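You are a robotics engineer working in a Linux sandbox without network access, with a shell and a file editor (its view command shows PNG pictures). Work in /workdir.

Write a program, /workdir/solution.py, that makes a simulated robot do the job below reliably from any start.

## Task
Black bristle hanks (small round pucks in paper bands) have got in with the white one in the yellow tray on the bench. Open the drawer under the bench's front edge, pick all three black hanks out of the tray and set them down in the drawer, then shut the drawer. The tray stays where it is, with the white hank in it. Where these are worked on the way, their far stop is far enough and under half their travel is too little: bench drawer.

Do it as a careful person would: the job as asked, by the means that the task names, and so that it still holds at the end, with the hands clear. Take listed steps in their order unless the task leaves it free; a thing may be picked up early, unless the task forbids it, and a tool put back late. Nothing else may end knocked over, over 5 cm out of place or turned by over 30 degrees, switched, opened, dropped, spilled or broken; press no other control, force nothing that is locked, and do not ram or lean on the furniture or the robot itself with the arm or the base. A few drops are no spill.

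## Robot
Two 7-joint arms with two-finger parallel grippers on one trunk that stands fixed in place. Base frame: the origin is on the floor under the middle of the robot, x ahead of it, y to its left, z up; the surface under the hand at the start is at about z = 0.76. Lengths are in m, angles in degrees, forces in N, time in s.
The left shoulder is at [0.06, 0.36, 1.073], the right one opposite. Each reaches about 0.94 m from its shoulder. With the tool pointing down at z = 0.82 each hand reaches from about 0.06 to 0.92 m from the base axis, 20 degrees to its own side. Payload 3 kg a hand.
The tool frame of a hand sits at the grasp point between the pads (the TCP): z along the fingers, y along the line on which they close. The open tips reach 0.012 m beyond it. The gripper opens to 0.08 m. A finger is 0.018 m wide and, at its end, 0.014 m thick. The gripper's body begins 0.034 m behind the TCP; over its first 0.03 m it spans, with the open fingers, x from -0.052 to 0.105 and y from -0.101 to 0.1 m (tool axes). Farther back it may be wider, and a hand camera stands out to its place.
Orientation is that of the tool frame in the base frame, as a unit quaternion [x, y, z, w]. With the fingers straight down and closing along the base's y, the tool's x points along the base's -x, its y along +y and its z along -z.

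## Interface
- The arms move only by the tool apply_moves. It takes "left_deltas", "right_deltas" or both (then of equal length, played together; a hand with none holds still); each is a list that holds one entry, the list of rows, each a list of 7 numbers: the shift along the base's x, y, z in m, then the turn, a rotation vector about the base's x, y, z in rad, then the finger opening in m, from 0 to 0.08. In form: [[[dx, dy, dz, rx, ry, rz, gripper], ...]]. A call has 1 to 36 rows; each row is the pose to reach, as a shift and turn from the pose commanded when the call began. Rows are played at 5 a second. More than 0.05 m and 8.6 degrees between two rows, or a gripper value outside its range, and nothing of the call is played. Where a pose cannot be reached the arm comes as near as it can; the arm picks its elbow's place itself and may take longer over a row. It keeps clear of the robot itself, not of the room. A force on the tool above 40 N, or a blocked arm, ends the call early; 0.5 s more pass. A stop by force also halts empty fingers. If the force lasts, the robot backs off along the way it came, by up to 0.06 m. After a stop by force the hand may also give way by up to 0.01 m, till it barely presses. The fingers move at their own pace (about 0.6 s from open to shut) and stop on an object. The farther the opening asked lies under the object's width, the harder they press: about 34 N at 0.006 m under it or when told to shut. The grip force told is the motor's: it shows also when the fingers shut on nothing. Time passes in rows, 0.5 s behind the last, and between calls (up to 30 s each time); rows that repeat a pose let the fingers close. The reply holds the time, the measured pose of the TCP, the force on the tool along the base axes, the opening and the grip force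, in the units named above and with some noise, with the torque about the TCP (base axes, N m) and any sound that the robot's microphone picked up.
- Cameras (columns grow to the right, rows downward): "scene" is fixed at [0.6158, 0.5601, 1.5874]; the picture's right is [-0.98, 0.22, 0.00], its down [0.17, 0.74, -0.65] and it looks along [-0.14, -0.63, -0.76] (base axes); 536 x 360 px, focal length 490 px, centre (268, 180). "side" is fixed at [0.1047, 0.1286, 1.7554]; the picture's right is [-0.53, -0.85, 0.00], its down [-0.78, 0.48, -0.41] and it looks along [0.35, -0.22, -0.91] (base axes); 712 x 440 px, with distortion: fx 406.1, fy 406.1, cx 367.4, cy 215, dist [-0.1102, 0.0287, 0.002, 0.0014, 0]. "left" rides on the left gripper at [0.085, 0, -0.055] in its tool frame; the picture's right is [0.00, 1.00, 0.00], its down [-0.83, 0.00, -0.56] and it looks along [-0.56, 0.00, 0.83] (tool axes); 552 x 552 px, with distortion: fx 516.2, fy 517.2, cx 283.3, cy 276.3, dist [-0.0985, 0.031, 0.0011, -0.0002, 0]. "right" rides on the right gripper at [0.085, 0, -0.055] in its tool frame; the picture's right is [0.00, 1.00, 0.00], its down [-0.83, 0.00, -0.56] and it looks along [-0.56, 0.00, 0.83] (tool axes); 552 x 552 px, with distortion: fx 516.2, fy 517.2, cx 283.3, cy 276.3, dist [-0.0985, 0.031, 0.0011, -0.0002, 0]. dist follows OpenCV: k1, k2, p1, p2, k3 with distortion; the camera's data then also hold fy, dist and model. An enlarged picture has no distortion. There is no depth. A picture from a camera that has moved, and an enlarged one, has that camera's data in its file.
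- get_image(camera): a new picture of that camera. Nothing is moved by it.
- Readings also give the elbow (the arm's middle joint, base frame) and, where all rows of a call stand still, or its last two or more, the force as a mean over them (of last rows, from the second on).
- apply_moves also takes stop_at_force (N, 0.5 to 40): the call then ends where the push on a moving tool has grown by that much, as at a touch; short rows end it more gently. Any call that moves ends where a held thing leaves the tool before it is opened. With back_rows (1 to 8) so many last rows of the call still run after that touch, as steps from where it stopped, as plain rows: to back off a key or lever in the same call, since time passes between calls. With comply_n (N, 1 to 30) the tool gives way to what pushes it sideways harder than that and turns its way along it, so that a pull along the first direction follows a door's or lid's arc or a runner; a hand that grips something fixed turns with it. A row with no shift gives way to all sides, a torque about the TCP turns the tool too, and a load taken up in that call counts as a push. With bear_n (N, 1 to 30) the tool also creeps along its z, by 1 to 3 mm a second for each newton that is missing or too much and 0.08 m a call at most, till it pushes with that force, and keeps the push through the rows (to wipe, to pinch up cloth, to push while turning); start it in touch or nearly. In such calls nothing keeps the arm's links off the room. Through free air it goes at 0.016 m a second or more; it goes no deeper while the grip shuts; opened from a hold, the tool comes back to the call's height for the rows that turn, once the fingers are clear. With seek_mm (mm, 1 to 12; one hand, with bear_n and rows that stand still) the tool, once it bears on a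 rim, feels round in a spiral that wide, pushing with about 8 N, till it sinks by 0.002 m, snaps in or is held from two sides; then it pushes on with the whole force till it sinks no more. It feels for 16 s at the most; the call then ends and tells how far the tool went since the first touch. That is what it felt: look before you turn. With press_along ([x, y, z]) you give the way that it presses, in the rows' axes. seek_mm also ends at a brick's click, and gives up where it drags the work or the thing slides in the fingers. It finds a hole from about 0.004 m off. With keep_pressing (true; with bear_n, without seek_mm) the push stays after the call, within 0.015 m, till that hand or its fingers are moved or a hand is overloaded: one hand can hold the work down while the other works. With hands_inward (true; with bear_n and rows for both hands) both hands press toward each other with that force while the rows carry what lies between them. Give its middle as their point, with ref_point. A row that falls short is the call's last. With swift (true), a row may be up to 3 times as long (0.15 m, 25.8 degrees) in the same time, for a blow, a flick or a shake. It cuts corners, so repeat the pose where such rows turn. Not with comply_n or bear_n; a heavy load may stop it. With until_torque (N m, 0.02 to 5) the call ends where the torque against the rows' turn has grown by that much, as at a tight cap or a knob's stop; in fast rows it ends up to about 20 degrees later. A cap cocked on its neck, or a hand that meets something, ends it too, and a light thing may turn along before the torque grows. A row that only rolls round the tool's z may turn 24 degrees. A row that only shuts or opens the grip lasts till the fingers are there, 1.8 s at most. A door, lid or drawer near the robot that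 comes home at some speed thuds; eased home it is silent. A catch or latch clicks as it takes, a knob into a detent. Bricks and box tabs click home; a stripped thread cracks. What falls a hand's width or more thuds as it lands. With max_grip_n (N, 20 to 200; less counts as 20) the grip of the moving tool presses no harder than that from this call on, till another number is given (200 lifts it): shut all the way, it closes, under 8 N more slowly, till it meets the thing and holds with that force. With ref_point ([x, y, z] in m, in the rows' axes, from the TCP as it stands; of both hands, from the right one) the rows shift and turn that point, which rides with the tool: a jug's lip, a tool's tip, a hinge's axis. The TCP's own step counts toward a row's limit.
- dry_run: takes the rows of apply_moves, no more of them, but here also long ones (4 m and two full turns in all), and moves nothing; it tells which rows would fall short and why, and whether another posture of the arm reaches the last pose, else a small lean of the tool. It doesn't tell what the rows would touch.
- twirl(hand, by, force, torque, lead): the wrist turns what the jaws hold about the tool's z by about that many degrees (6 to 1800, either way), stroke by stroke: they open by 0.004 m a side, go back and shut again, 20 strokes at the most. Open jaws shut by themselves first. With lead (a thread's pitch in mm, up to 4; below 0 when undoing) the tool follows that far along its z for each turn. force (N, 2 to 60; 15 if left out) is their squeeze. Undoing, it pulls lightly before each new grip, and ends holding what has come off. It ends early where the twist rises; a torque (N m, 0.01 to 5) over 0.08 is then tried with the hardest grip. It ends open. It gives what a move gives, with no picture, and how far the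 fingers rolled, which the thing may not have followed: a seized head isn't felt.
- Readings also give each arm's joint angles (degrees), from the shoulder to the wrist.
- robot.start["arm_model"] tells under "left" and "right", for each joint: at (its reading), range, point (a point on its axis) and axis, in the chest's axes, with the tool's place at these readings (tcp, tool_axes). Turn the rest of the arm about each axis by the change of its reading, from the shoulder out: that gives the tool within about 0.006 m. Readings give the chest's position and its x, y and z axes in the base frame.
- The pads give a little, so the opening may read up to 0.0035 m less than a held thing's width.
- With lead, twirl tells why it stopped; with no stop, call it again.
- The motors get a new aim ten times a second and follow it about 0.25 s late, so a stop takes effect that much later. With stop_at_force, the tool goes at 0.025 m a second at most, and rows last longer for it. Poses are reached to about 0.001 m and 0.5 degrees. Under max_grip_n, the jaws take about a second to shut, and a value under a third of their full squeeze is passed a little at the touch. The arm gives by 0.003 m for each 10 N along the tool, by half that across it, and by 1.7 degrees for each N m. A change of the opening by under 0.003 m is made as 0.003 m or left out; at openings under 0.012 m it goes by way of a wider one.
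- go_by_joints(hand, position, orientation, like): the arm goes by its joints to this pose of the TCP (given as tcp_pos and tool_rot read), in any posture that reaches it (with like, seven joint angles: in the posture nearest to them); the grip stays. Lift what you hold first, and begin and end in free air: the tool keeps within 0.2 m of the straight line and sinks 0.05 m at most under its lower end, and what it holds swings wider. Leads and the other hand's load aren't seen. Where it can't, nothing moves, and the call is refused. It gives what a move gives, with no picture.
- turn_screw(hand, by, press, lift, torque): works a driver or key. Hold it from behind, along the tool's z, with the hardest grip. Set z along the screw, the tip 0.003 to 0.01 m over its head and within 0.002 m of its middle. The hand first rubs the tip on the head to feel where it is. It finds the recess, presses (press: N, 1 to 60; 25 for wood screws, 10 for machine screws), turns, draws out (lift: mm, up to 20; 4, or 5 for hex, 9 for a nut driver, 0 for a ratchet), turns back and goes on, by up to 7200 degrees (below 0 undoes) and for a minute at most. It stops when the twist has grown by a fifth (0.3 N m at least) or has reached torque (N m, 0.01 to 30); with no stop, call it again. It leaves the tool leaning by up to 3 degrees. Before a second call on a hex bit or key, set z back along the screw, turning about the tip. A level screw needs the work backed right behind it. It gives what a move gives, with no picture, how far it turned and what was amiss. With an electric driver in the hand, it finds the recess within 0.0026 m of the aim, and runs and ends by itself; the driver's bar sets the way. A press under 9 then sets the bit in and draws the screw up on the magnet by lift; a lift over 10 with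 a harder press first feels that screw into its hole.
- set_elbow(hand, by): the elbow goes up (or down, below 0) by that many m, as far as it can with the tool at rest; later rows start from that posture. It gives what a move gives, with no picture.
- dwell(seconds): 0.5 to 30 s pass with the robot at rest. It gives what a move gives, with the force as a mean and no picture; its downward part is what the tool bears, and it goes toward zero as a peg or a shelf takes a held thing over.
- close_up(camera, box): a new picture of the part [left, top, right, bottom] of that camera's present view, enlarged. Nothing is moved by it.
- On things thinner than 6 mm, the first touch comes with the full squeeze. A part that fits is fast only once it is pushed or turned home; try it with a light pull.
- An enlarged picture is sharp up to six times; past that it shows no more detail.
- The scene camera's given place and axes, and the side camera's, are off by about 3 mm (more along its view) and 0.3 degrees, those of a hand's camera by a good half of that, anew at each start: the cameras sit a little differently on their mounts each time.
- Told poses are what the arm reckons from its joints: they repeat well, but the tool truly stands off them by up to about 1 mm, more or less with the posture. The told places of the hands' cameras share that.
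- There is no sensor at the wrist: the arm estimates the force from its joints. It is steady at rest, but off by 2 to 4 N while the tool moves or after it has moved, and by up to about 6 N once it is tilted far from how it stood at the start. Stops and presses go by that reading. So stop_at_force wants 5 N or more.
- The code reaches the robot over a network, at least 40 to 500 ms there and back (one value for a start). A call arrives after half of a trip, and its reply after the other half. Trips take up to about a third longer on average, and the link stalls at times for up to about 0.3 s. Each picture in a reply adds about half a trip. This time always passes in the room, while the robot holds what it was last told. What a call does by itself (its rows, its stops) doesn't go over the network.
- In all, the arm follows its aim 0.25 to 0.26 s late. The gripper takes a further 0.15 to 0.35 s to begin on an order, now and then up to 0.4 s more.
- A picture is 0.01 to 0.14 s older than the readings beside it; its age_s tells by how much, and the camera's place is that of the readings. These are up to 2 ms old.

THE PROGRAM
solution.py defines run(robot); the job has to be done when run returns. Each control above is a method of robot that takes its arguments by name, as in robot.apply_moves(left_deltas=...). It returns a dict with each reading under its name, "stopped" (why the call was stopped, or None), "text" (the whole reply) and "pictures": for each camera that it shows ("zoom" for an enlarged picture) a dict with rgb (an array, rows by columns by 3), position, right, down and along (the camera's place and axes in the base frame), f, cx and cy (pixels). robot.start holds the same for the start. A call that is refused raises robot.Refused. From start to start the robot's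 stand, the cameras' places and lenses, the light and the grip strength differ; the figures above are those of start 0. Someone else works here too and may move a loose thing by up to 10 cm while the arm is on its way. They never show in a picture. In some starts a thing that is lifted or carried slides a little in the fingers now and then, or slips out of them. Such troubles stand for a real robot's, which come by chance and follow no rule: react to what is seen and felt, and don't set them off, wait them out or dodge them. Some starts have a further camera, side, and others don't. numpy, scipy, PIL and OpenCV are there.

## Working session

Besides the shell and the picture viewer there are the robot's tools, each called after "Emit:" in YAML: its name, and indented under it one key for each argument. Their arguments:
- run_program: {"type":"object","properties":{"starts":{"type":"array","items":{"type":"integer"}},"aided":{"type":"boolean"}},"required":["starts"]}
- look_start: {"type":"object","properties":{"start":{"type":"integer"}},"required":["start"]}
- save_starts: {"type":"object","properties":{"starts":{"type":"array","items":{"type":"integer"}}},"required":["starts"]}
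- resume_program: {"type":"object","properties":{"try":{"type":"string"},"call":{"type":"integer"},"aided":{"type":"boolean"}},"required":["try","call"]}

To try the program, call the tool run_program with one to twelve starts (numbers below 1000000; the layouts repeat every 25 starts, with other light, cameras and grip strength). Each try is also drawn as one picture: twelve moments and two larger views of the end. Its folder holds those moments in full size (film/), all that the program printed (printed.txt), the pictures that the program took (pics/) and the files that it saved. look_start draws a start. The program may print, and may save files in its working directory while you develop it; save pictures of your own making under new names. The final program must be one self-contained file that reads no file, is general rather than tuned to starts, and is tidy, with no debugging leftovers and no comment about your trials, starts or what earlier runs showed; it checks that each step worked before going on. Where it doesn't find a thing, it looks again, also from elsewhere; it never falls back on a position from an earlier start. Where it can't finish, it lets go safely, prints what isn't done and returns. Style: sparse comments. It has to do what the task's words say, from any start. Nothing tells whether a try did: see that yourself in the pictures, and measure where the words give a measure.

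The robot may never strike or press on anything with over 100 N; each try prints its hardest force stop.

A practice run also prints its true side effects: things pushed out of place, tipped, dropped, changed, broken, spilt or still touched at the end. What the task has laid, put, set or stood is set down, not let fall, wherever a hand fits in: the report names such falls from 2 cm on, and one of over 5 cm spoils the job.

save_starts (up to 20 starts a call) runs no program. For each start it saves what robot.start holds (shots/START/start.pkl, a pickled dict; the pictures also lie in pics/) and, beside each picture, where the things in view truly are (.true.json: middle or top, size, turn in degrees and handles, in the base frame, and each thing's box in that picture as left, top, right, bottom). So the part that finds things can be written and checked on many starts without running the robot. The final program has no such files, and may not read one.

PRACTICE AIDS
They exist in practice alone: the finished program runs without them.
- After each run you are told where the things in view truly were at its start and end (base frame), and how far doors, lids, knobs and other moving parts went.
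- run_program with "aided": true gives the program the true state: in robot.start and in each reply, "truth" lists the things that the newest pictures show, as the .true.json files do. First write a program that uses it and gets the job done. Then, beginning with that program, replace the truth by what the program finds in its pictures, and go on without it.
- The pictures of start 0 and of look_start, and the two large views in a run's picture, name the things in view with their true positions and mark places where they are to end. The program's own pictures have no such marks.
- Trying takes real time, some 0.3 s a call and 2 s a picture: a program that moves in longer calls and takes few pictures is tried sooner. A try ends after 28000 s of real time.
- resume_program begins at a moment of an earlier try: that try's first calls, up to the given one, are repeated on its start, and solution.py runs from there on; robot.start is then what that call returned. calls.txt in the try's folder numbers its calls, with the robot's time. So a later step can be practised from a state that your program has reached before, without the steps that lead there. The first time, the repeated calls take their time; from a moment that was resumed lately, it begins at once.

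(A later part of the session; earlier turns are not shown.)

```bash
cd /workdir; cat > dev_summary.py <<'E'
import pickle, json, glob, numpy as np
for n in range(30):
    s=pickle.load(open(f'shots/{n}/start.pkl','rb'))
    T=json.load(open(f'shots/{n}/pics/000_scene.true.json'))['things']
    print('=====',n, list(s['pictures']), 'L',s['left_tcp_pos'],s['left_tool_rot'],'R',s['right_tcp_pos'],s['right_tool_rot'], s['chest position'])
    print('  scene', s['pictures']['scene']['position'], s['pictures']['scene']['along'], s['pictures']['scene']['f'], s['pictures']['scene']['rgb'].shape, s['pictures']['left']['rgb'].shape, s['pictures']['left']['f'])
    for t in T:
        if t['name']=='bench drawer': print('  drawer',t['centre'],t['handles'],t['axis'],t['now'],t['shut_open'], 'box' in t)
        if t['name']=='yellow hank tray': print('  tray',t['centre'],t['size'],t['yaw'],t['foot_top_z'])
    print('  black',[t['centre'] for t in T if t['name']=='black bristle hank'], {tuple(t['size']) for t in T if t['name']=='black bristle hank'})
    print('  white',[t['centre'] for t in T if t['name']=='bristle hank'])
E
python3 dev_summary.py
```

```text
===== 0 ['scene', 'right', 'left', 'side'] L [0.5991, 0.1461, 1.0868] [-0.001, 1.0, -0.001, 0.001] R [0.5943, -0.2642, 1.0519] [0.001, 1.0, 0.001, -0.001] [-0.0, -0.0, 1.0731]
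  scene [0.6158 0.5601 1.5874] [-0.1412 -0.6344 -0.76  ] 490.2 (360, 536, 3) (552, 552, 3) 516.2
  drawer [0.658, -0.07, 0.669] [[0.502, -0.07, 0.68]] [-1.0, 0.0, 0.0] 0.0 [0.0, 0.25] True
  tray [0.753, -0.014, 0.782] [0.19, 0.22, 0.045] -90.0 [0.76, 0.805]
  black [[0.705, -0.056, 0.778], [0.705, 0.028, 0.778], [0.805, -0.056, 0.778]] {(0.052, 0.051, 0.028)}
  white [[0.805, 0.028, 0.778], [0.85, 0.322, 0.774]]
===== 1 ['scene', 'right', 'left', 'side'] L [0.5529, 0.3662, 1.0631] [0.001, 1.0, 0.0, 0.0] R [0.6248, -0.2592, 1.0003] [0.0, 1.0, 0.0, 0.0] [-0.0001, -0.0, 1.073]
  scene [0.5197 0.7018 1.5862] [-0.0545 -0.684  -0.7274] 494.5 (360, 536, 3) (552, 552, 3) 516.2
  drawer [0.658, 0.03, 0.669] [[0.502, 0.03, 0.68]] [-1.0, 0.0, 0.0] 0.0 [0.0, 0.25] True
  black [[0.705, 0.044, 0.778], [0.705, 0.128, 0.778], [0.805, 0.044, 0.778]] {(0.052, 0.051, 0.028)}
  white []
===== 2 ['scene', 'right', 'left', 'side'] L [0.5394, 0.237, 1.0666] [0.0, 1.0, 0.0, 0.0] R [0.5424, -0.2091, 1.0197] [0.0, 1.0, 0.0, -0.001] [0.0, 0.0002, 1.073]
  scene [0.6955 0.812  1.362 ] [-0.2238 -0.8456 -0.4846] 494.5 (360, 536, 3) (552, 552, 3) 516.2
  drawer [0.658, -0.02, 0.669] [[0.502, -0.02, 0.68]] [-1.0, 0.0, 0.0] 0.0 [0.0, 0.25] True
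  tray [0.753, 0.036, 0.782] [0.19, 0.22, 0.045] -90.0 [0.76, 0.805]
  black [[0.705, -0.006, 0.778], [0.705, 0.078, 0.778], [0.805, -0.006, 0.778]] {(0.052, 0.051, 0.028)}
  white [[0.805, 0.078, 0.778], [0.85, 0.372, 0.774]]
===== 3 ['scene', 'right', 'left', 'side'] L [0.6089, 0.1443, 1.0646] [0.0, 1.0, 0.0, 0.0] R [0.5787, -0.2787, 1.0697] [0.0, 1.0, 0.0, 0.0] [-0.0001, 0.0001, 1.0731]
  scene [0.2038 0.7239 1.3594] [ 0.3085 -0.8266 -0.4706] 494.5 (360, 536, 3) (552, 552, 3) 516.2
  drawer [0.658, -0.07, 0.669] [[0.502, -0.07, 0.68]] [-1.0, 0.0, 0.0] 0.0 [0.0, 0.25] True
  tray [0.753, -0.014, 0.782] [0.19, 0.22, 0.045] -90.0 [0.76, 0.805]
  black [[0.705, -0.056, 0.778], [0.705, 0.028, 0.778], [0.805, -0.056, 0.778]] {(0.052, 0.051, 0.028)}
  white [[0.805, 0.028, 0.778], [0.85, 0.322, 0.774]]
===== 4 ['scene', 'right', 'left', 'side'] L [0.4409, 0.2642, 1.0397] [-0.001, 1.0, -0.001, 0.0] R [0.5658, -0.1401, 1.0253] [0.0, 1.0, 0.0, 0.0] [0.0001, -0.0, 1.0731]
  scene [0.6156 0.844  1.9094] [-0.1134 -0.5984 -0.7932] 494.5 (360, 536, 3) (552, 552, 3) 516.2
  drawer [0.658, 0.03, 0.669] [[0.502, 0.03, 0.68]] [-1.0, 0.0, 0.0] 0.0 [0.0, 0.25] True
  tray [0.753, 0.086, 0.782] [0.19, 0.22, 0.045] -90.0 [0.76, 0.805]
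  black [[0.705, 0.044, 0.778], [0.705, 0.128, 0.778], [0.805, 0.044, 0.778]] {(0.052, 0.051, 0.028)}
  white [[0.805, 0.128, 0.778]]
===== 5 ['scene', 'right', 'left', 'side'] L [0.5591, 0.1972, 1.0492] [0.0, 1.0, 0.0, 0.0] R [0.4863, -0.2249, 1.0051] [0.0, 1.0, 0.0, 0.0] [-0.0001, -0.0, 1.0731]
  scene [ 0.6515 -0.7616  1.4359] [-0.1892  0.7967 -0.5739] 494.5 (360, 536, 3) (552, 552, 3) 516.2
  drawer [0.658, -0.02, 0.669] [[0.502, -0.02, 0.68]] [-1.0, 0.0, 0.0] 0.0 [0.0, 0.25] True
  tray [0.753, 0.036, 0.782] [0.19, 0.22, 0.045] -90.0 [0.76, 0.805]
  black [[0.705, -0.006, 0.778], [0.705, 0.078, 0.778], [0.805, -0.006, 0.778]] {(0.052, 0.051, 0.028)}
  white [[0.805, 0.078, 0.778], [0.85, 0.372, 0.774]]
===== 6 ['scene', 'right', 'left', 'side'] L [0.5992, 0.211, 1.0759] [0.0, 1.0, 0.0, -0.001] R [0.5139, -0.2455, 1.0708] [0.001, 1.0, 0.0, 0.0] [0.0, 0.0001, 1.0729]
  scene [ 0.7118 -0.7754  1.4336] [-0.2414  0.7743 -0.5849] 494.5 (360, 536, 3) (552, 552, 3) 516.2
  drawer [0.658, -0.07, 0.669] [[0.502, -0.07, 0.68]] [-1.0, 0.0, 0.0] 0.0 [0.0, 0.25] True
  tray [0.753, -0.014, 0.782] [0.19, 0.22, 0.045] -90.0 [0.76, 0.805]
  black [[0.705, -0.056, 0.778], [0.705, 0.028, 0.778], [0.805, -0.056, 0.778]] {(0.052, 0.051, 0.028)}
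  white [[0.805, 0.028, 0.778], [0.85, 0.322, 0.774], [0.868, 0.385, 0.774]]
===== 7 ['scene', 'right', 'left', 'side'] L [0.5852, 0.3092, 0.9999] [-0.001, 1.0, 0.0, 0.001] R [0.586, -0.2208, 1.002] [0.001, 1.0, 0.0, 0.0] [0.0001, -0.0001, 1.073]
  scene [ 0.5672 -0.668   1.5084] [-0.1133  0.7531 -0.6481] 485.0 (360, 536, 3) (552, 552, 3) 516.2
  drawer [0.658, 0.03, 0.669] [[0.502, 0.03, 0.68]] [-1.0, 0.0, 0.0] 0.0 [0.0, 0.25] True
  tray [0.753, 0.086, 0.782] [0.19, 0.22, 0.045] -90.0 [0.76, 0.805]
  black [[0.705, 0.044, 0.778], [0.705, 0.128, 0.778], [0.805, 0.044, 0.778]] {(0.052, 0.051, 0.028)}
  white [[0.805, 0.128, 0.778], [0.85, 0.422, 0.774], [0.868, 0.485, 0.774]]
===== 8 ['scene', 'right', 'left', 'side'] L [0.5136, 0.2182, 1.0892] [0.0, 1.0, 0.0, 0.0] R [0.5416, -0.249, 1.0208] [0.0, 1.0, -0.001, -0.001] [0.0, 0.0001, 1.0731]
  scene [0.6288 0.6974 1.4867] [-0.1586 -0.7461 -0.6467] 494.5 (360, 536, 3) (552, 552, 3) 516.2
  drawer [0.658, -0.02, 0.669] [[0.502, -0.02, 0.68]] [-1.0, 0.0, 0.0] 0.0 [0.0, 0.25] True
  tray [0.753, 0.036, 0.782] [0.19, 0.22, 0.045] -90.0 [0.76, 0.805]
  black [[0.705, -0.006, 0.778], [0.705, 0.078, 0.778], [0.805, -0.006, 0.778]] {(0.052, 0.051, 0.028)}
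  white [[0.805, 0.078, 0.778]]
===== 9 ['scene', 'right', 'left', 'side'] L [0.5984, 0.1958, 1.0734] [0.0, 1.0, 0.0, 0.0] R [0.5436, -0.2974, 1.0012] [0.0, 1.0, 0.0, -0.001] [-0.0001, -0.0001, 1.073]
  scene [0.2118 0.685  1.4544] [ 0.294  -0.7645 -0.5736] 494.5 (360, 536, 3) (552, 552, 3) 516.2
  drawer [0.658, -0.07, 0.669] [[0.502, -0.07, 0.68]] [-1.0, 0.0, 0.0] 0.0 [0.0, 0.25] True
  tray [0.753, -0.014, 0.782] [0.19, 0.22, 0.045] -90.0 [0.76, 0.805]
  black [[0.705, -0.056, 0.778], [0.705, 0.028, 0.778], [0.805, -0.056, 0.778]] {(0.052, 0.051, 0.028)}
  white [[0.805, 0.028, 0.778], [0.85, 0.322, 0.774], [0.868, 0.385, 0.774]]
===== 10 ['scene', 'right', 'left', 'side'] L [0.4973, 0.263, 1.0469] [0.0, 1.0, 0.0, 0.0] R [0.5478, -0.174, 1.0116] [0.0, 1.0, 0.0, 0.0] [0.0001, 0.0001, 1.0728]
  scene [ 0.4974 -0.7218  1.4533] [-0.0534  0.8108 -0.5828] 485.5 (360, 536, 3) (552, 552, 3) 516.2
  drawer [0.658, 0.03, 0.669] [[0.502, 0.03, 0.68]] [-1.0, 0.0, 0.0] 0.0 [0.0, 0.25] True
  tray [0.753, 0.086, 0.782] [0.19, 0.22, 0.045] -90.0 [0.76, 0.805]
  black [[0.705, 0.044, 0.778], [0.705, 0.128, 0.778], [0.805, 0.044, 0.778]] {(0.052, 0.051, 0.028)}
  white [[0.805, 0.128, 0.778]]
===== 11 ['scene', 'right', 'left', 'side'] L [0.4754, 0.2031, 1.0356] [0.0, 1.0, 0.0, 0.0] R [0.5512, -0.1913, 1.0322] [0.0, 1.0, 0.0, 0.0] [-0.0001, 0.0001, 1.0728]
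  scene [ 0.8235 -0.6097  1.5162] [-0.3487  0.6581 -0.6674] 494.5 (360, 536, 3) (552, 552, 3) 516.2
  drawer [0.658, -0.02, 0.669] [[0.502, -0.02, 0.68]] [-1.0, 0.0, 0.0] 0.0 [0.0, 0.25] True
  tray [0.753, 0.036, 0.782] [0.19, 0.22, 0.045] -90.0 [0.76, 0.805]
  black [[0.705, -0.006, 0.778], [0.705, 0.078, 0.778], [0.805, -0.006, 0.778]] {(0.052, 0.051, 0.028)}
  white [[0.805, 0.078, 0.778]]
===== 12 ['scene', 'right', 'left', 'side'] L [0.5799, 0.1434, 1.0117] [0.001, 1.0, 0.0, 0.0] R [0.5093, -0.2693, 1.0563] [0.001, 1.0, 0.001, 0.0] [0.0001, 0.0, 1.0732]
  scene [ 0.7989 -0.6275  1.5852] [-0.2591  0.5971 -0.7592] 494.5 (360, 536, 3) (552, 552, 3) 516.2
  drawer [0.708, -0.07, 0.669] [[0.552, -0.07, 0.68]] [-1.0, 0.0, 0.0] 0.0 [0.0, 0.25] True
  tray [0.803, -0.014, 0.782] [0.19, 0.22, 0.045] -90.0 [0.76, 0.805]
  black [[0.755, -0.056, 0.778], [0.755, 0.028, 0.778], [0.855, -0.056, 0.778]] {(0.052, 0.051, 0.028)}
  white [[0.855, 0.028, 0.778], [0.9, 0.322, 0.774]]
===== 13 ['scene', 'right', 'left', 'side'] L [0.4622, 0.2241, 1.051] [0.0, 1.0, 0.0, 0.0] R [0.6044, -0.2644, 1.0049] [-0.001, 1.0, 0.0, 0.001] [-0.0002, 0.0001, 1.073]
  scene [0.5887 0.7878 1.3634] [-0.1321 -0.8571 -0.4979] 494.5 (360, 536, 3) (552, 552, 3) 516.2
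  drawer [0.658, -0.02, 0.669] [[0.502, -0.02, 0.68]] [-1.0, 0.0, 0.0] 0.0 [0.0, 0.25] True
  tray [0.753, 0.036, 0.782] [0.19, 0.22, 0.045] -90.0 [0.76, 0.805]
  black [[0.705, -0.006, 0.778], [0.705, 0.078, 0.778], [0.805, -0.006, 0.778]] {(0.052, 0.051, 0.028)}
  white []
===== 14 ['scene', 'right', 'left', 'side'] L [0.6279, 0.2372, 1.0079] [0.0, 1.0, 0.0, 0.0] R [0.4771, -0.2569, 0.9989] [0.0, 1.0, 0.0, 0.0] [0.0002, -0.0, 1.073]
  scene [ 0.7133 -1.0069  1.7294] [-0.1579  0.7364 -0.6579] 494.5 (360, 536, 3) (552, 552, 3) 516.2
  drawer [0.708, -0.07, 0.669] [[0.552, -0.07, 0.68]] [-1.0, 0.0, 0.0] 0.0 [0.0, 0.25] True
  tray [0.803, -0.014, 0.782] [0.19, 0.22, 0.045] -90.0 [0.76, 0.805]
  black [[0.755, -0.056, 0.778], [0.755, 0.028, 0.778], [0.855, -0.056, 0.778]] {(0.052, 0.051, 0.028)}
  white [[0.9, 0.322, 0.774], [0.855, 0.028, 0.778], [0.918, 0.385, 0.774]]
===== 15 ['scene', 'right', 'left', 'side'] L [0.601, 0.3063, 1.0089] [0.0, 1.0, 0.0, 0.0] R [0.6236, -0.2735, 1.0864] [0.0, 1.0, 0.0, 0.0] [0.0, 0.0001, 1.073]
  scene [ 0.7073 -1.088   1.5486] [-0.1956  0.8355 -0.5136] 494.5 (360, 536, 3) (552, 552, 3) 516.2
  drawer [0.658, -0.02, 0.669] [[0.502, -0.02, 0.68]] [-1.0, 0.0, 0.0] 0.0 [0.0, 0.25] True
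  tray [0.753, 0.036, 0.782] [0.19, 0.22, 0.045] -90.0 [0.76, 0.805]
  black [[0.705, -0.006, 0.778], [0.705, 0.078, 0.778], [0.805, -0.006, 0.778]] {(0.052, 0.051, 0.028)}
  white [[0.85, 0.372, 0.774], [0.868, 0.435, 0.774], [0.805, 0.078, 0.778]]
===== 16 ['scene', 'right', 'left', 'side'] L [0.6472, 0.2079, 0.9854] [0.001, 1.0, 0.0, 0.0] R [0.4553, -0.2493, 0.9999] [0.0, 1.0, -0.001, 0.0] [0.0, 0.0001, 1.073]
  scene [ 0.3946 -1.0061  1.7606] [ 0.0682  0.7466 -0.6618] 494.5 (360, 536, 3) (552, 552, 3) 516.2
  drawer [0.708, -0.07, 0.669] [[0.552, -0.07, 0.68]] [-1.0, 0.0, 0.0] 0.0 [0.0, 0.25] True
  tray [0.803, -0.014, 0.782] [0.19, 0.22, 0.045] -90.0 [0.76, 0.805]
  black [[0.755, -0.056, 0.778], [0.755, 0.028, 0.778], [0.855, -0.056, 0.778]] {(0.052, 0.051, 0.028)}
  white [[0.855, 0.028, 0.778], [0.9, 0.322, 0.774], [0.918, 0.385, 0.774]]
===== 17 ['scene', 'right', 'left', 'side'] L [0.5846, 0.1987, 1.074] [0.001, 1.0, 0.0, 0.0] R [0.5899, -0.2453, 0.9901] [0.0, 1.0, 0.0, 0.0] [0.0, -0.0002, 1.0729]
  scene [ 0.6248 -0.871   1.3449] [-0.1219  0.8701 -0.4776] 494.5 (360, 536, 3) (552, 552, 3) 516.2
  drawer [0.708, -0.07, 0.669] [[0.552, -0.07, 0.68]] [-1.0, 0.0, 0.0] 0.0 [0.0, 0.25] True
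  tray [0.803, -0.014, 0.782] [0.19, 0.22, 0.045] -90.0 [0.76, 0.805]
  black [[0.755, -0.056, 0.778], [0.755, 0.028, 0.778], [0.855, -0.056, 0.778]] {(0.052, 0.051, 0.028)}
  white [[0.855, 0.028, 0.778]]
===== 18 ['scene', 'right', 'left', 'side'] L [0.5357, 0.2463, 1.0796] [-0.001, 1.0, 0.0, -0.001] R [0.552, -0.1999, 1.007] [0.001, 1.0, 0.0, 0.0] [-0.0, -0.0, 1.0729]
  scene [0.6361 0.8526 1.3319] [-0.1727 -0.881  -0.4405] 494.5 (360, 536, 3) (552, 552, 3) 516.2
  drawer [0.658, -0.02, 0.669] [[0.502, -0.02, 0.68]] [-1.0, 0.0, 0.0] 0.0 [0.0, 0.25] True
  tray [0.753, 0.036, 0.782] [0.19, 0.22, 0.045] -90.0 [0.76, 0.805]
  black [[0.705, -0.006, 0.778], [0.705, 0.078, 0.778], [0.805, -0.006, 0.778]] {(0.052, 0.051, 0.028)}
  white [[0.805, 0.078, 0.778]]
===== 19 ['scene', 'right', 'left', 'side'] L [0.5718, 0.2217, 1.0509] [0.0, 1.0, 0.0, 0.0] R [0.5739, -0.3334, 0.9829] [-0.002, 1.0, 0.0, 0.001] [0.0, -0.0, 1.073]
  scene [0.6624 0.683  1.4657] [-0.149  -0.7772 -0.6114] 494.5 (360, 536, 3) (552, 552, 3) 516.2
  drawer [0.708, -0.07, 0.669] [[0.552, -0.07, 0.68]] [-1.0, 0.0, 0.0] 0.0 [0.0, 0.25] True
  tray [0.803, -0.014, 0.782] [0.19, 0.22, 0.045] -90.0 [0.76, 0.805]
  black [[0.755, -0.056, 0.778], [0.755, 0.028, 0.778], [0.855, -0.056, 0.778]] {(0.052, 0.051, 0.028)}
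  white [[0.855, 0.028, 0.778], [0.9, 0.322, 0.774]]
===== 20 ['scene', 'right', 'left', 'side'] L [0.5807, 0.2405, 1.0411] [0.0, 1.0, 0.0, 0.0] R [0.5224, -0.1918, 1.0893] [0.0, 1.0, 0.0, 0.0] [-0.0001, -0.0001, 1.073]
  scene [0.5472 0.7089 1.5449] [-0.084  -0.7334 -0.6746] 494.5 (360, 536, 3) (552, 552, 3) 516.2
  drawer [0.658, -0.02, 0.669] [[0.502, -0.02, 0.68]] [-1.0, 0.0, 0.0] 0.0 [0.0, 0.25] True
  tray [0.753, 0.036, 0.782] [0.19, 0.22, 0.045] -90.0 [0.76, 0.805]
  black [[0.705, -0.006, 0.778], [0.705, 0.078, 0.778], [0.805, -0.006, 0.778]] {(0.052, 0.051, 0.028)}
  white [[0.805, 0.078, 0.778], [0.85, 0.372, 0.774], [0.868, 0.435, 0.774]]
===== 21 ['scene', 'right', 'left', 'side'] L [0.4929, 0.1704, 1.0513] [0.001, 1.0, 0.0, 0.001] R [0.6402, -0.2364, 1.0234] [0.0, 1.0, 0.0, 0.0] [-0.0001, -0.0001, 1.0732]
  scene [ 0.9838 -0.0648  1.6543] [-0.4939  0.1243 -0.8606] 389.0 (360, 536, 3) (552, 552, 3) 516.2
  drawer [0.658, -0.02, 0.669] [[0.502, -0.02, 0.68]] [-1.0, 0.0, 0.0] 0.0 [0.0, 0.25] False
  tray [0.753, 0.036, 0.782] [0.19, 0.22, 0.045] -90.0 [0.76, 0.805]
  black [[0.705, -0.006, 0.778], [0.705, 0.078, 0.778], [0.805, -0.006, 0.778]] {(0.052, 0.051, 0.028)}
  white []
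===== 22 ['scene', 'right', 'left', 'side'] L [0.6139, 0.3292, 0.9901] [0.0, 1.0, 0.0, 0.0] R [0.5647, -0.1988, 1.0343] [0.0, 1.0, 0.0, 0.0] [-0.0, -0.0001, 1.073]
  scene [ 0.6204 -0.8351  1.8576] [-0.1268  0.6392 -0.7585] 494.5 (360, 536, 3) (552, 552, 3) 516.2
  drawer [0.658, -0.02, 0.669] [[0.502, -0.02, 0.68]] [-1.0, 0.0, 0.0] 0.0 [0.0, 0.25] True
  tray [0.753, 0.036, 0.782] [0.19, 0.22, 0.045] -90.0 [0.76, 0.805]
  black [[0.705, -0.006, 0.778], [0.705, 0.078, 0.778], [0.805, -0.006, 0.778]] {(0.052, 0.051, 0.028)}
  white [[0.85, 0.372, 0.774], [0.868, 0.435, 0.774], [0.805, 0.078, 0.778]]
===== 23 ['scene', 'right', 'left', 'side'] L [0.5342, 0.2232, 1.0153] [-0.002, 1.0, -0.001, 0.0] R [0.5241, -0.2658, 0.9882] [0.001, 1.0, 0.0, -0.001] [-0.0, -0.0, 1.0732]
  scene [ 0.4441 -0.8451  1.8884] [-0.002   0.649  -0.7608] 494.5 (360, 536, 3) (552, 552, 3) 516.2
  drawer [0.658, -0.02, 0.669] [[0.502, -0.02, 0.68]] [-1.0, 0.0, 0.0] 0.0 [0.0, 0.25] True
  tray [0.753, 0.036, 0.782] [0.19, 0.22, 0.045] -90.0 [0.76, 0.805]
  black [[0.705, -0.006, 0.778], [0.705, 0.078, 0.778], [0.805, -0.006, 0.778]] {(0.052, 0.051, 0.028)}
  white [[0.805, 0.078, 0.778], [0.85, 0.372, 0.774]]
===== 24 ['scene', 'right', 'left', 'side'] L [0.55, 0.1919, 1.0048] [0.0, 1.0, 0.0, 0.0] R [0.5488, -0.2908, 1.0098] [0.0, 1.0, 0.0, 0.0] [0.0002, -0.0001, 1.073]
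  scene [ 0.9413 -0.3806  1.6047] [-0.3969  0.4203 -0.8159] 494.5 (360, 536, 3) (552, 552, 3) 516.2
  drawer [0.658, -0.02, 0.669] [[0.502, -0.02, 0.68]] [-1.0, 0.0, 0.0] 0.0 [0.0, 0.25] False
  tray [0.753, 0.036, 0.782] [0.19, 0.22, 0.045] -90.0 [0.76, 0.805]
  black [[0.705, -0.006, 0.778], [0.705, 0.078, 0.778], [0.805, -0.006, 0.778]] {(0.052, 0.051, 0.028)}
  white [[0.805, 0.078, 0.778], [0.85, 0.372, 0.774]]
===== 25 ['scene', 'right', 'left', 'side'] L [0.5941, 0.2354, 1.0755] [0.0, 1.0, 0.0, 0.0] R [0.5486, -0.3595, 1.0733] [0.001, 1.0, 0.0, 0.0] [-0.0, -0.0, 1.0729]
  scene [ 0.9533 -0.4012  1.61  ] [-0.4408  0.3884 -0.8092] 493.8 (360, 536, 3) (552, 552, 3) 516.2
  drawer [0.658, -0.07, 0.669] [[0.502, -0.07, 0.68]] [-1.0, 0.0, 0.0] 0.0 [0.0, 0.25] False
  tray [0.753, -0.014, 0.782] [0.19, 0.22, 0.045] -90.0 [0.76, 0.805]
  black [[0.705, -0.056, 0.778], [0.705, 0.028, 0.778], [0.805, -0.056, 0.778]] {(0.052, 0.051, 0.028)}
  white [[0.85, 0.322, 0.774], [0.805, 0.028, 0.778], [0.868, 0.385, 0.774]]
===== 26 ['scene', 'right', 'left', 'side'] L [0.5146, 0.3345, 1.0327] [0.0, 1.0, 0.0, 0.0] R [0.6528, -0.2164, 1.0897] [0.0, 1.0, 0.0, 0.0] [-0.0, -0.0, 1.0729]
  scene [0.4373 0.8718 1.3993] [ 0.0076 -0.8635 -0.5043] 494.5 (360, 536, 3) (552, 552, 3) 516.2
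  drawer [0.658, 0.03, 0.669] [[0.502, 0.03, 0.68]] [-1.0, 0.0, 0.0] 0.0 [0.0, 0.25] True
  tray [0.753, 0.086, 0.782] [0.19, 0.22, 0.045] -90.0 [0.76, 0.805]
  black [[0.705, 0.044, 0.778], [0.705, 0.128, 0.778], [0.805, 0.044, 0.778]] {(0.052, 0.051, 0.028)}
  white [[0.85, 0.422, 0.774], [0.805, 0.128, 0.778]]
===== 27 ['scene', 'right', 'left', 'side'] L [0.6155, 0.2993, 1.0703] [0.0, 1.0, 0.0, 0.0] R [0.5588, -0.1878, 1.002] [0.002, 1.0, 0.0, 0.0] [-0.0, 0.0, 1.0731]
  scene [0.234  0.8235 1.441 ] [ 0.2677 -0.7989 -0.5386] 494.5 (360, 536, 3) (552, 552, 3) 516.2
  drawer [0.658, -0.02, 0.669] [[0.502, -0.02, 0.68]] [-1.0, 0.0, 0.0] 0.0 [0.0, 0.25] True
  tray [0.753, 0.036, 0.782] [0.19, 0.22, 0.045] -90.0 [0.76, 0.805]
  black [[0.705, -0.006, 0.778], [0.705, 0.078, 0.778], [0.805, -0.006, 0.778]] {(0.052, 0.051, 0.028)}
  white [[0.85, 0.372, 0.774], [0.868, 0.435, 0.774]]
===== 28 ['scene', 'right', 'left', 'side'] L [0.6093, 0.1858, 1.0341] [0.001, 1.0, 0.0, 0.0] R [0.5005, -0.2475, 1.0363] [0.0, 1.0, 0.0, 0.0] [0.0001, 0.0, 1.0729]
  scene [ 0.4112 -0.8641  1.38  ] [ 0.0273  0.8636 -0.5034] 494.3 (360, 536, 3) (552, 552, 3) 516.2
  drawer [0.658, -0.07, 0.669] [[0.502, -0.07, 0.68]] [-1.0, 0.0, 0.0] 0.0 [0.0, 0.25] True
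  tray [0.753, -0.014, 0.782] [0.19, 0.22, 0.045] -90.0 [0.76, 0.805]
  black [[0.705, -0.056, 0.778], [0.705, 0.028, 0.778], [0.805, -0.056, 0.778]] {(0.052, 0.051, 0.028)}
  white [[0.805, 0.028, 0.778], [0.85, 0.322, 0.774], [0.868, 0.385, 0.774]]
===== 29 ['scene', 'right', 'left', 'side'] L [0.4453, 0.2824, 1.0297] [0.0, 1.0, 0.0, -0.001] R [0.5776, -0.1917, 1.0847] [0.0, 1.0, 0.0, 0.001] [-0.0, 0.0001, 1.0729]
  scene [ 0.7219 -1.0641  1.5161] [-0.2083  0.8492 -0.4852] 494.5 (360, 536, 3) (552, 552, 3) 516.2
  drawer [0.658, 0.03, 0.669] [[0.502, 0.03, 0.68]] [-1.0, 0.0, 0.0] 0.0 [0.0, 0.25] True
  tray [0.753, 0.086, 0.782] [0.19, 0.22, 0.045] -90.0 [0.76, 0.805]
  black [[0.705, 0.044, 0.778], [0.705, 0.128, 0.778], [0.805, 0.044, 0.778]] {(0.052, 0.051, 0.028)}
  white []
```

```bash
cd /workdir; mkdir -p dev; cat > dev/sheet.py <<'E'
import pickle, numpy as np, cv2, sys
cam=sys.argv[1]; a,b=int(sys.argv[2]),int(sys.argv[3]); cols=int(sys.argv[4])
ims=[]
for n in range(a,b):
    s=pickle.load(open(f'shots/{n}/start.pkl','rb'))
    if cam not in s['pictures']: continue
    im=s['pictures'][cam]['rgb'][:,:,::-1].copy()
    im=cv2.resize(im,(536,360) if cam in('scene','side') else (400,400))
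    cv2.putText(im,str(n),(5,25),0,0.9,(0,255,255),2)
    ims.append(im)
while len(ims)%cols: ims.append(np.zeros_like(ims[0]))
cv2.imwrite(f'dev/sheet_{cam}_{a}.png',np.vstack([np.hstack(ims[i:i+cols]) for i in range(0,len(ims),cols)]))
E
python3 dev/sheet.py scene 0 12 3; python3 dev/sheet.py scene 12 24 3; python3 dev/sheet.py left 0 12 4;  python3 dev/sheet.py side 0 12 3
```

```text
(no output)
```

View /workdir/dev/sheet_scene_0.png

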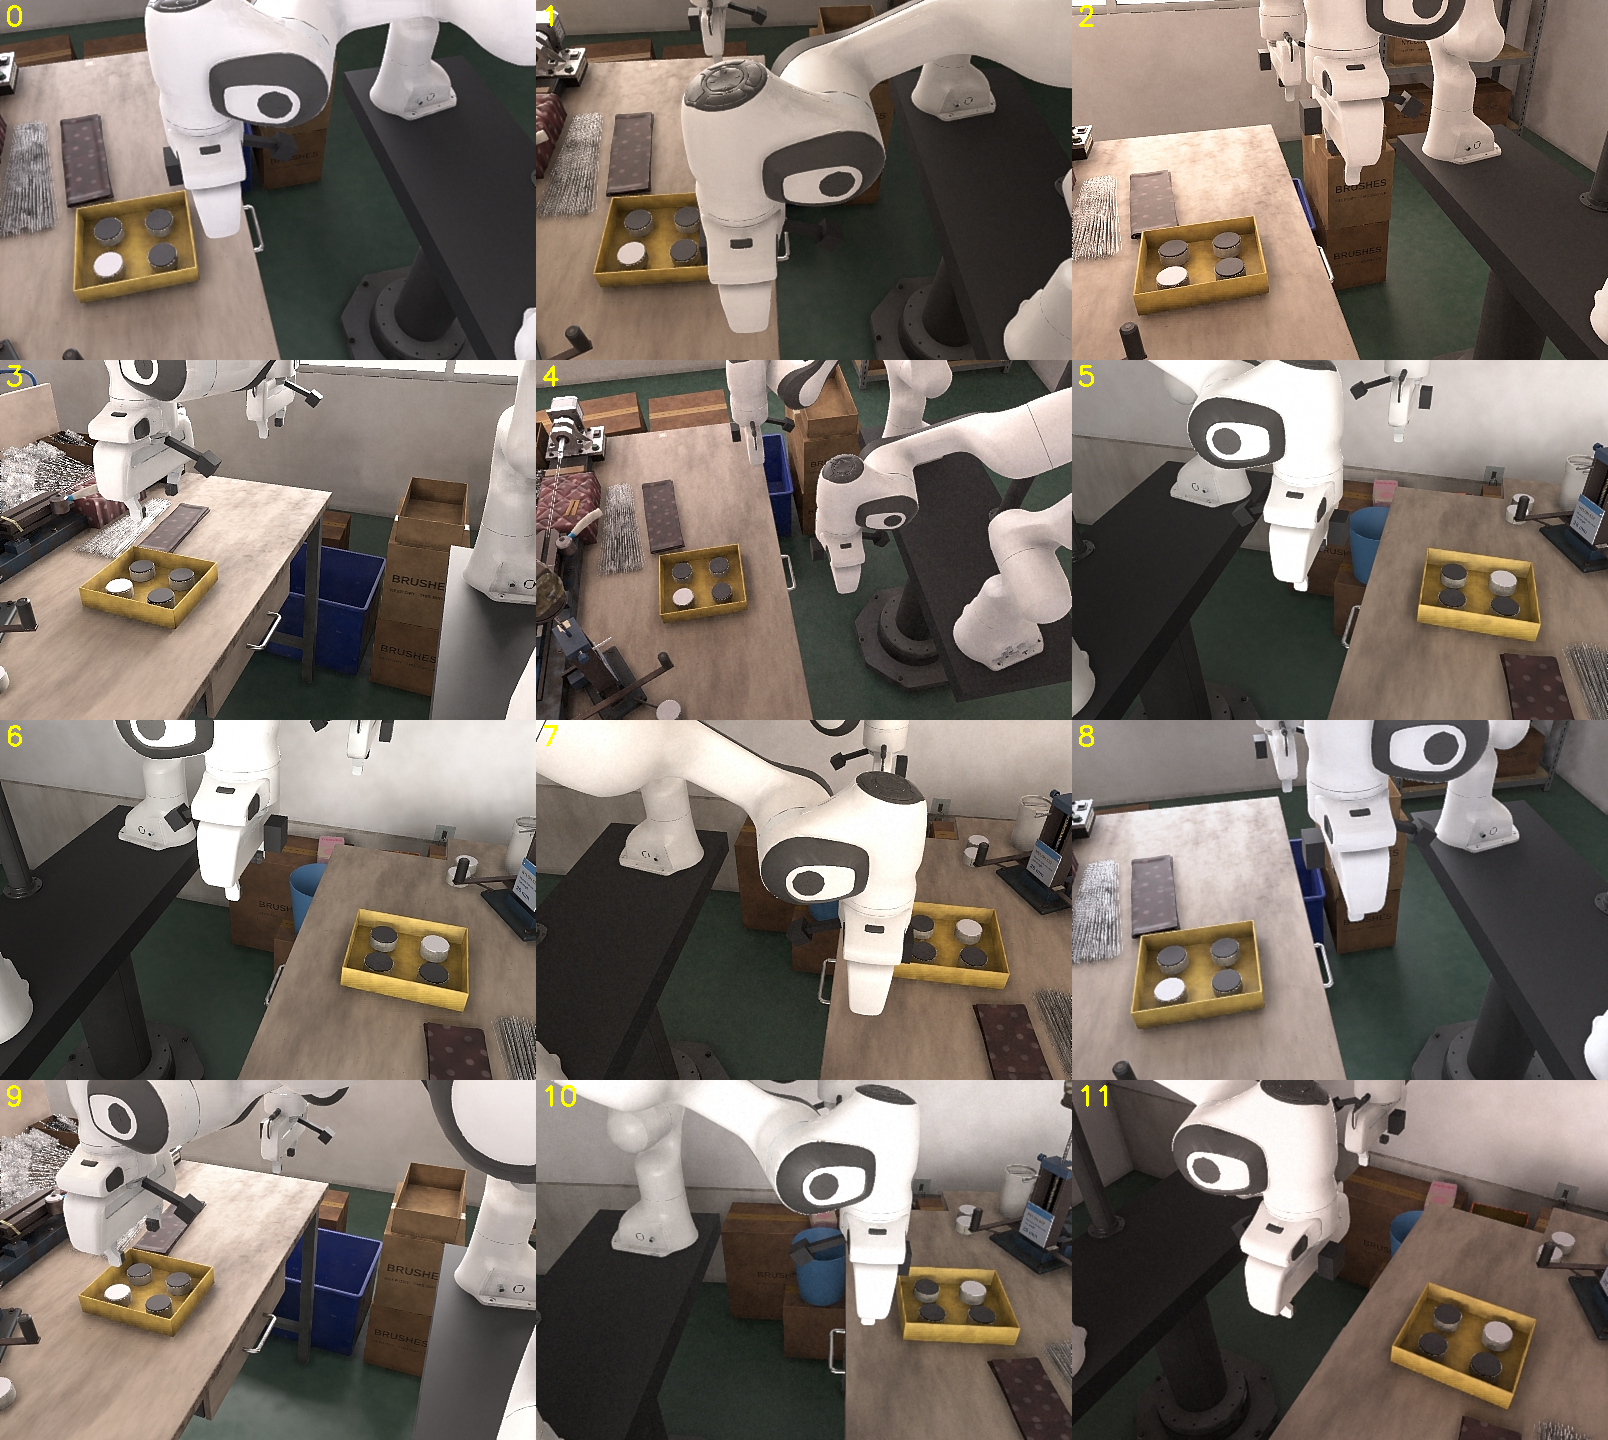

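View /workdir/dev/sheet_left_0.png

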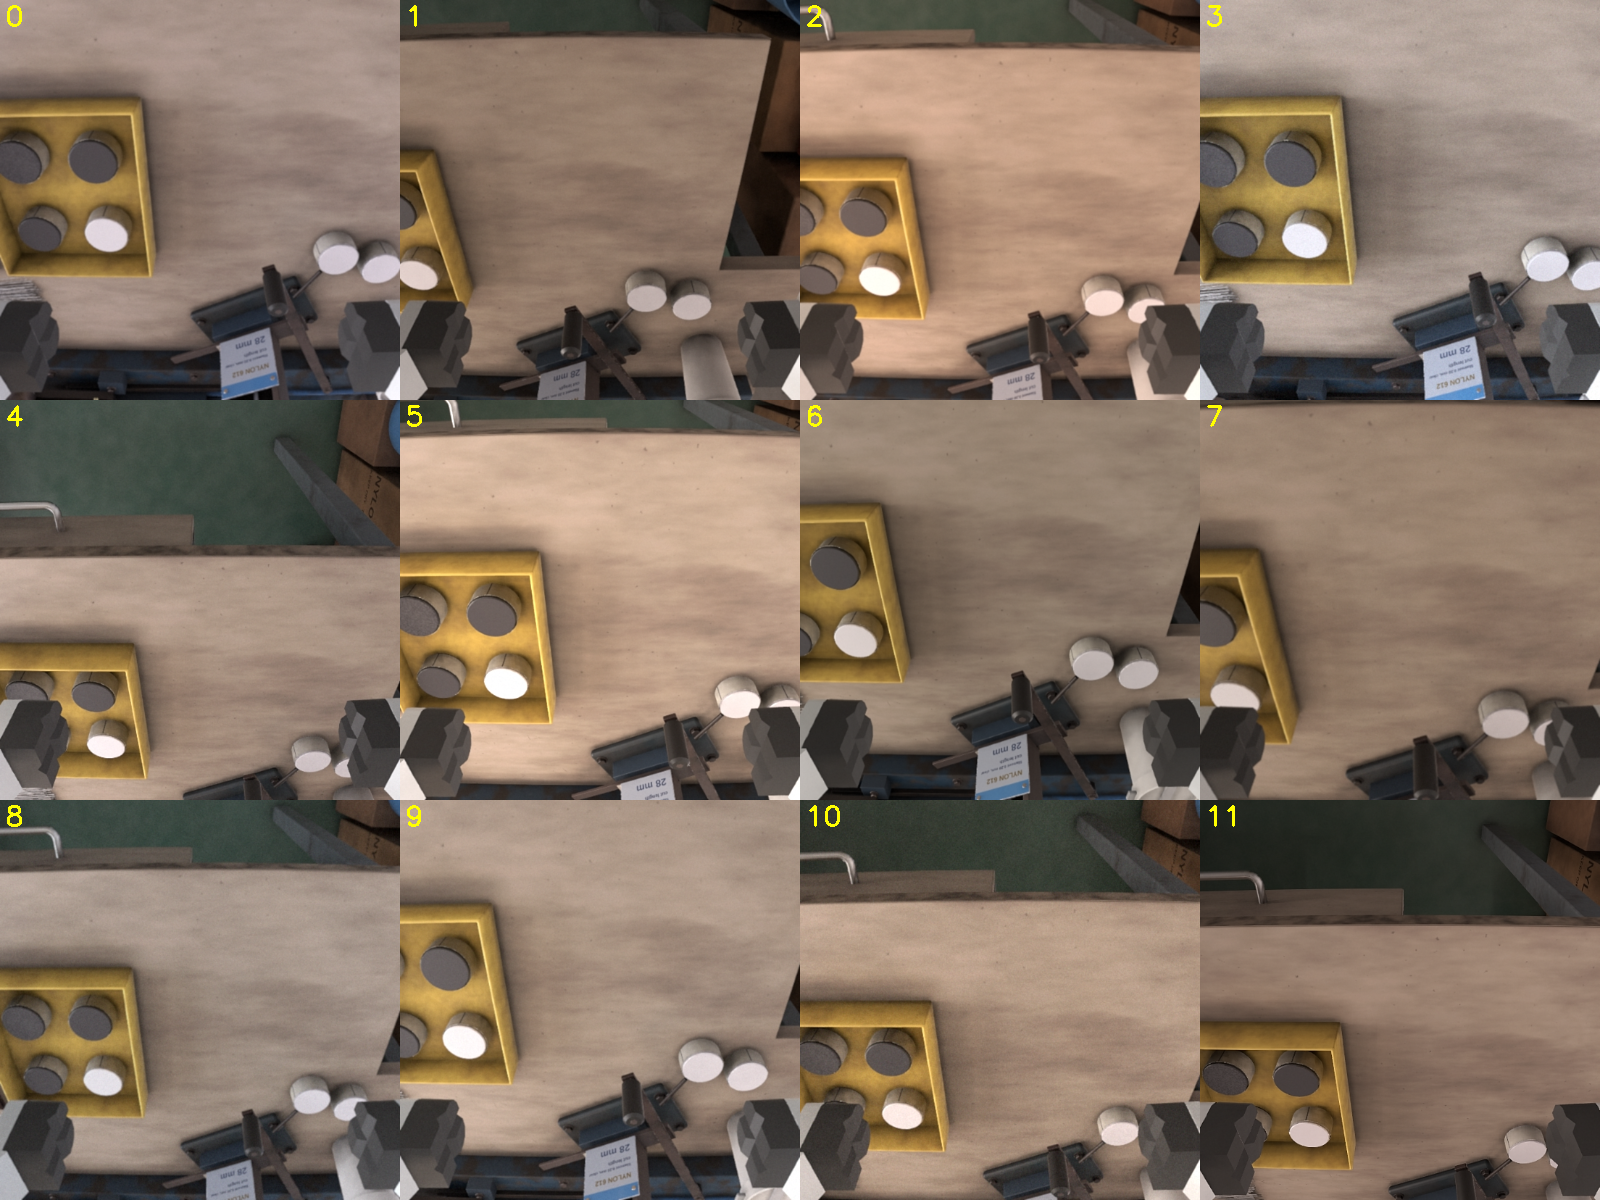

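```bash
cd /workdir; cat > dev/lib.py <<'E'
import numpy as np, cv2
from scipy.spatial.transform import Rotation as Rot
DOWN = np.diag([-1.0, 1.0, -1.0])
def rz(d): return Rot.from_euler('z', d, degrees=True).as_matrix()
def ry(d): return Rot.from_euler('y', d, degrees=True).as_matrix()
def rx(d): return Rot.from_euler('x', d, degrees=True).as_matrix()
class Bot:
    def __init__(s, robot):
        s.r = robot; s.last = dict(robot.start)
        s.grip = {h: robot.start[h+'_width'] for h in ('left','right')}
    def pose(s, h):
        return np.array(s.last[h+'_tcp_pos']), Rot.from_quat(s.last[h+'_tool_rot']).as_matrix()
    def rows(s, h, p, R, g, step=0.04, turn=8.0):
        p0, R0 = s.pose(h)
        d = np.array(p)-p0; v = Rot.from_matrix(R@R0.T).as_rotvec()
        n = int(max(1, np.ceil(np.linalg.norm(d)/step), np.ceil(np.degrees(np.linalg.norm(v))/turn)))
        return [[*map(float,d*k/n), *map(float,v*k/n), float(g)] for k in range(1,n+1)]
    def move(s, h, p, R, g=None, step=0.04, hold=1, show=False, **kw):
        if g is not None: s.grip[h] = g
        rows = s.rows(h, p, R, s.grip[h], step)
        rows += [rows[-1]]*hold
        r = s.r.apply_moves(**{h+'_deltas':[rows[:36]]}, **kw)
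        s.last.update(r)
        p1,R1 = s.pose(h)
        print('move',h,np.round(p,4),'err',np.round(p1-p,4),round(np.degrees(Rot.from_matrix(R1@R.T).magnitude()),2),'F',r[h+'_wrist_force'],'w',r[h+'_width'],'q',r[h+'_joint angles'],'stop',r['stopped'],'t',r['t'])
        if show: print(r['text']); print(list(r), list(r['pictures']))
        return r
    def dry(s, h, p, R):
        r = s.r.dry_run(**{h+'_deltas':[s.rows(h,p,R,s.grip[h],0.08,15)]})
        return r
E
cat > dev/ex1.py <<'E'
def run(robot):
    b = Bot(robot)
    T = {t['name']: t for t in robot.start['truth']} if isinstance(robot.start['truth'], list) else None
    print(type(robot.start['truth']))
    H = np.array([0.502,-0.07,0.68])
    b.move('left', [0.5,0.33,1.05], DOWN, show=True)
    b.move('right', [0.45,-0.07,0.95], DOWN)
    r = robot.get_image(camera='right'); print(r['text']); print(list(r))
    b.move('right', [0.42,-0.07,0.80], DOWN)
    robot.get_image(camera='right')
    r = robot.close_up(camera='right', box=[140,100,420,380]); print(r['text'], {k:(v if k!='rgb' else v.shape) for k,v in r['pictures']['zoom'].items()})
    robot.get_image(camera='scene')
    robot.get_image(camera='side')
    b.move('right', [0.42,-0.20,0.76], DOWN)
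    robot.get_image(camera='right')
    for tilt in (45,60,75):
      for roll in (90,-90):
        R = ry(-tilt)@rz(roll)@DOWN
        for x in (0.5,0.25):
            r = b.dry('right', [x,-0.07,0.68], R); print(tilt, roll, x, r['text'])
    print(r)
    b.move('right', [0.45,-0.2,0.95], DOWN)
    b.move('right', [0.66,-0.05,0.92], DOWN)
    robot.get_image(camera='right')
    robot.get_image(camera='scene')
    b.move('left', [0.6,0.25,0.95], rz(-90)@DOWN)
    robot.get_image(camera='left')
    b.move('left', [0.66,0.25,0.86], ry(0)@rx(-45)@rz(-90)@DOWN)
    robot.get_image(camera='left')
E
cat dev/lib.py dev/ex1.py > solution.py
```

```text
(no output)
```

Emit:
run_program:
  starts: [3]
  aided: true

```text
start 3: the program crashed; ended at 0 s after 1 calls; force stops 0; side effects: none; picture: runs/003_start3/film.png
truly, at the start (base frame, m): bench drawer middle [0.658, -0.07, 0.669], slid to 0.0 (shut 0.0, open 0.25); black bristle hank middle [0.705, -0.056, 0.778], turned -90.0 degrees; black bristle hank middle [0.705, 0.028, 0.778], turned -90.0 degrees; black bristle hank middle [0.805, -0.056, 0.778], turned -90.0 degrees; paper band middle [0.705, 0.028, 0.778], turned -90.0 degrees; paper band middle [0.705, -0.056, 0.778], turned -90.0 degrees; yellow hank tray middle [0.753, -0.014, 0.782], turned -90.0 degrees; bristle hank middle [0.805, 0.028, 0.778], turned -90.0 degrees; paper band middle [0.805, 0.028, 0.778], turned -90.0 degrees; paper band middle [0.805, -0.056, 0.778], turned -90.0 degrees; taped feeder weight middle [0.995, 0.215, 1.162], slid to 0.0494 (shut 0.05, open 0.158); black feeder lever middle [0.922, 0.264, 0.831], turned to -0.0 degrees (shut 0.0, open 8.0); dotted arm cloth middle [0.86, -0.292, 0.766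], its own corners [[0.797, -0.159, 0.763], [0.825, -0.431, 0.763], [0.83, -0.432, 0.769], [0.803, -0.161, 0.769]], 53% lying open; bristle hank middle [0.85, 0.322, 0.774], turned -20.0 degrees; paper band middle [0.85, 0.322, 0.774], turned -20.0 degrees
truly, at the end (base frame, m): bench drawer middle [0.658, -0.07, 0.669], slid to 0.0 (shut 0.0, open 0.25); black bristle hank middle [0.705, -0.056, 0.778], turned -90.0 degrees; black bristle hank middle [0.705, 0.028, 0.778], turned -90.0 degrees; black bristle hank middle [0.805, -0.056, 0.778], turned -90.0 degrees; paper band middle [0.705, 0.028, 0.778], turned -90.0 degrees; paper band middle [0.705, -0.056, 0.778], turned -90.0 degrees; yellow hank tray middle [0.753, -0.014, 0.782], turned -90.0 degrees; bristle hank middle [0.805, 0.028, 0.778], turned -90.0 degrees; paper band middle [0.805, 0.028, 0.778], turned -90.0 degrees; paper band middle [0.805, -0.056, 0.778], turned -90.0 degrees; taped feeder weight middle [0.995, 0.215, 1.162], slid to 0.0494 (shut 0.05, open 0.158); black feeder lever middle [0.922, 0.264, 0.831], turned to -0.0 degrees (shut 0.0, open 8.0); dotted arm cloth middle [0.86, -0.292, 0.766], its own corners [[0.797, -0.159, 0.763], [0.825, -0.431, 0.763], [0.83, -0.432, 0.769], [0.803, -0.161, 0.769]], 53% lying open; bristle hank middle [0.85, 0.322, 0.774], turned -20.0 degrees; paper band middle [0.85, 0.322, 0.774], turned -20.0 degrees
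truly, parts that move: bench drawer slides from 0 (shut) to 250 (open) mm: 0 at the start, 0 to 0 on the way, 0 at the end; taped feeder weight slides from 50 (shut) to 158 (open) mm: 49.4 at the start, 49.4 to 49.4 on the way, 49.4 at the end; black feeder lever turns from 0 (shut) to 8 (open) degrees: -0 at the start, -0 to -0 on the way, -0 at the end
<class 'list'>
Traceback (most recent call last):
  File "solution.py", line 36, in run
    b.move('left', [0.5,0.33,1.05], DOWN, show=True)
    ~~~~~~^^^^^^^^^^^^^^^^^^^^^^^^^^^^^^^^^^^^^^^^^^
  File "solution.py", line 22, in move
    r = s.r.apply_moves(**{h+'_deltas':[rows[:36]]}, **kw)
Refused: 0.0801 is not a number from 0 to 0.08
```

```bash
cd /workdir; sed -i "s/s.grip = {h: robot.start\[h+'_width'\] for/s.grip = {h: min(0.08,robot.start[h+'_width']) for/" dev/lib.py; cat dev/lib.py dev/ex1.py > solution.py
```

```text
(no output)
```

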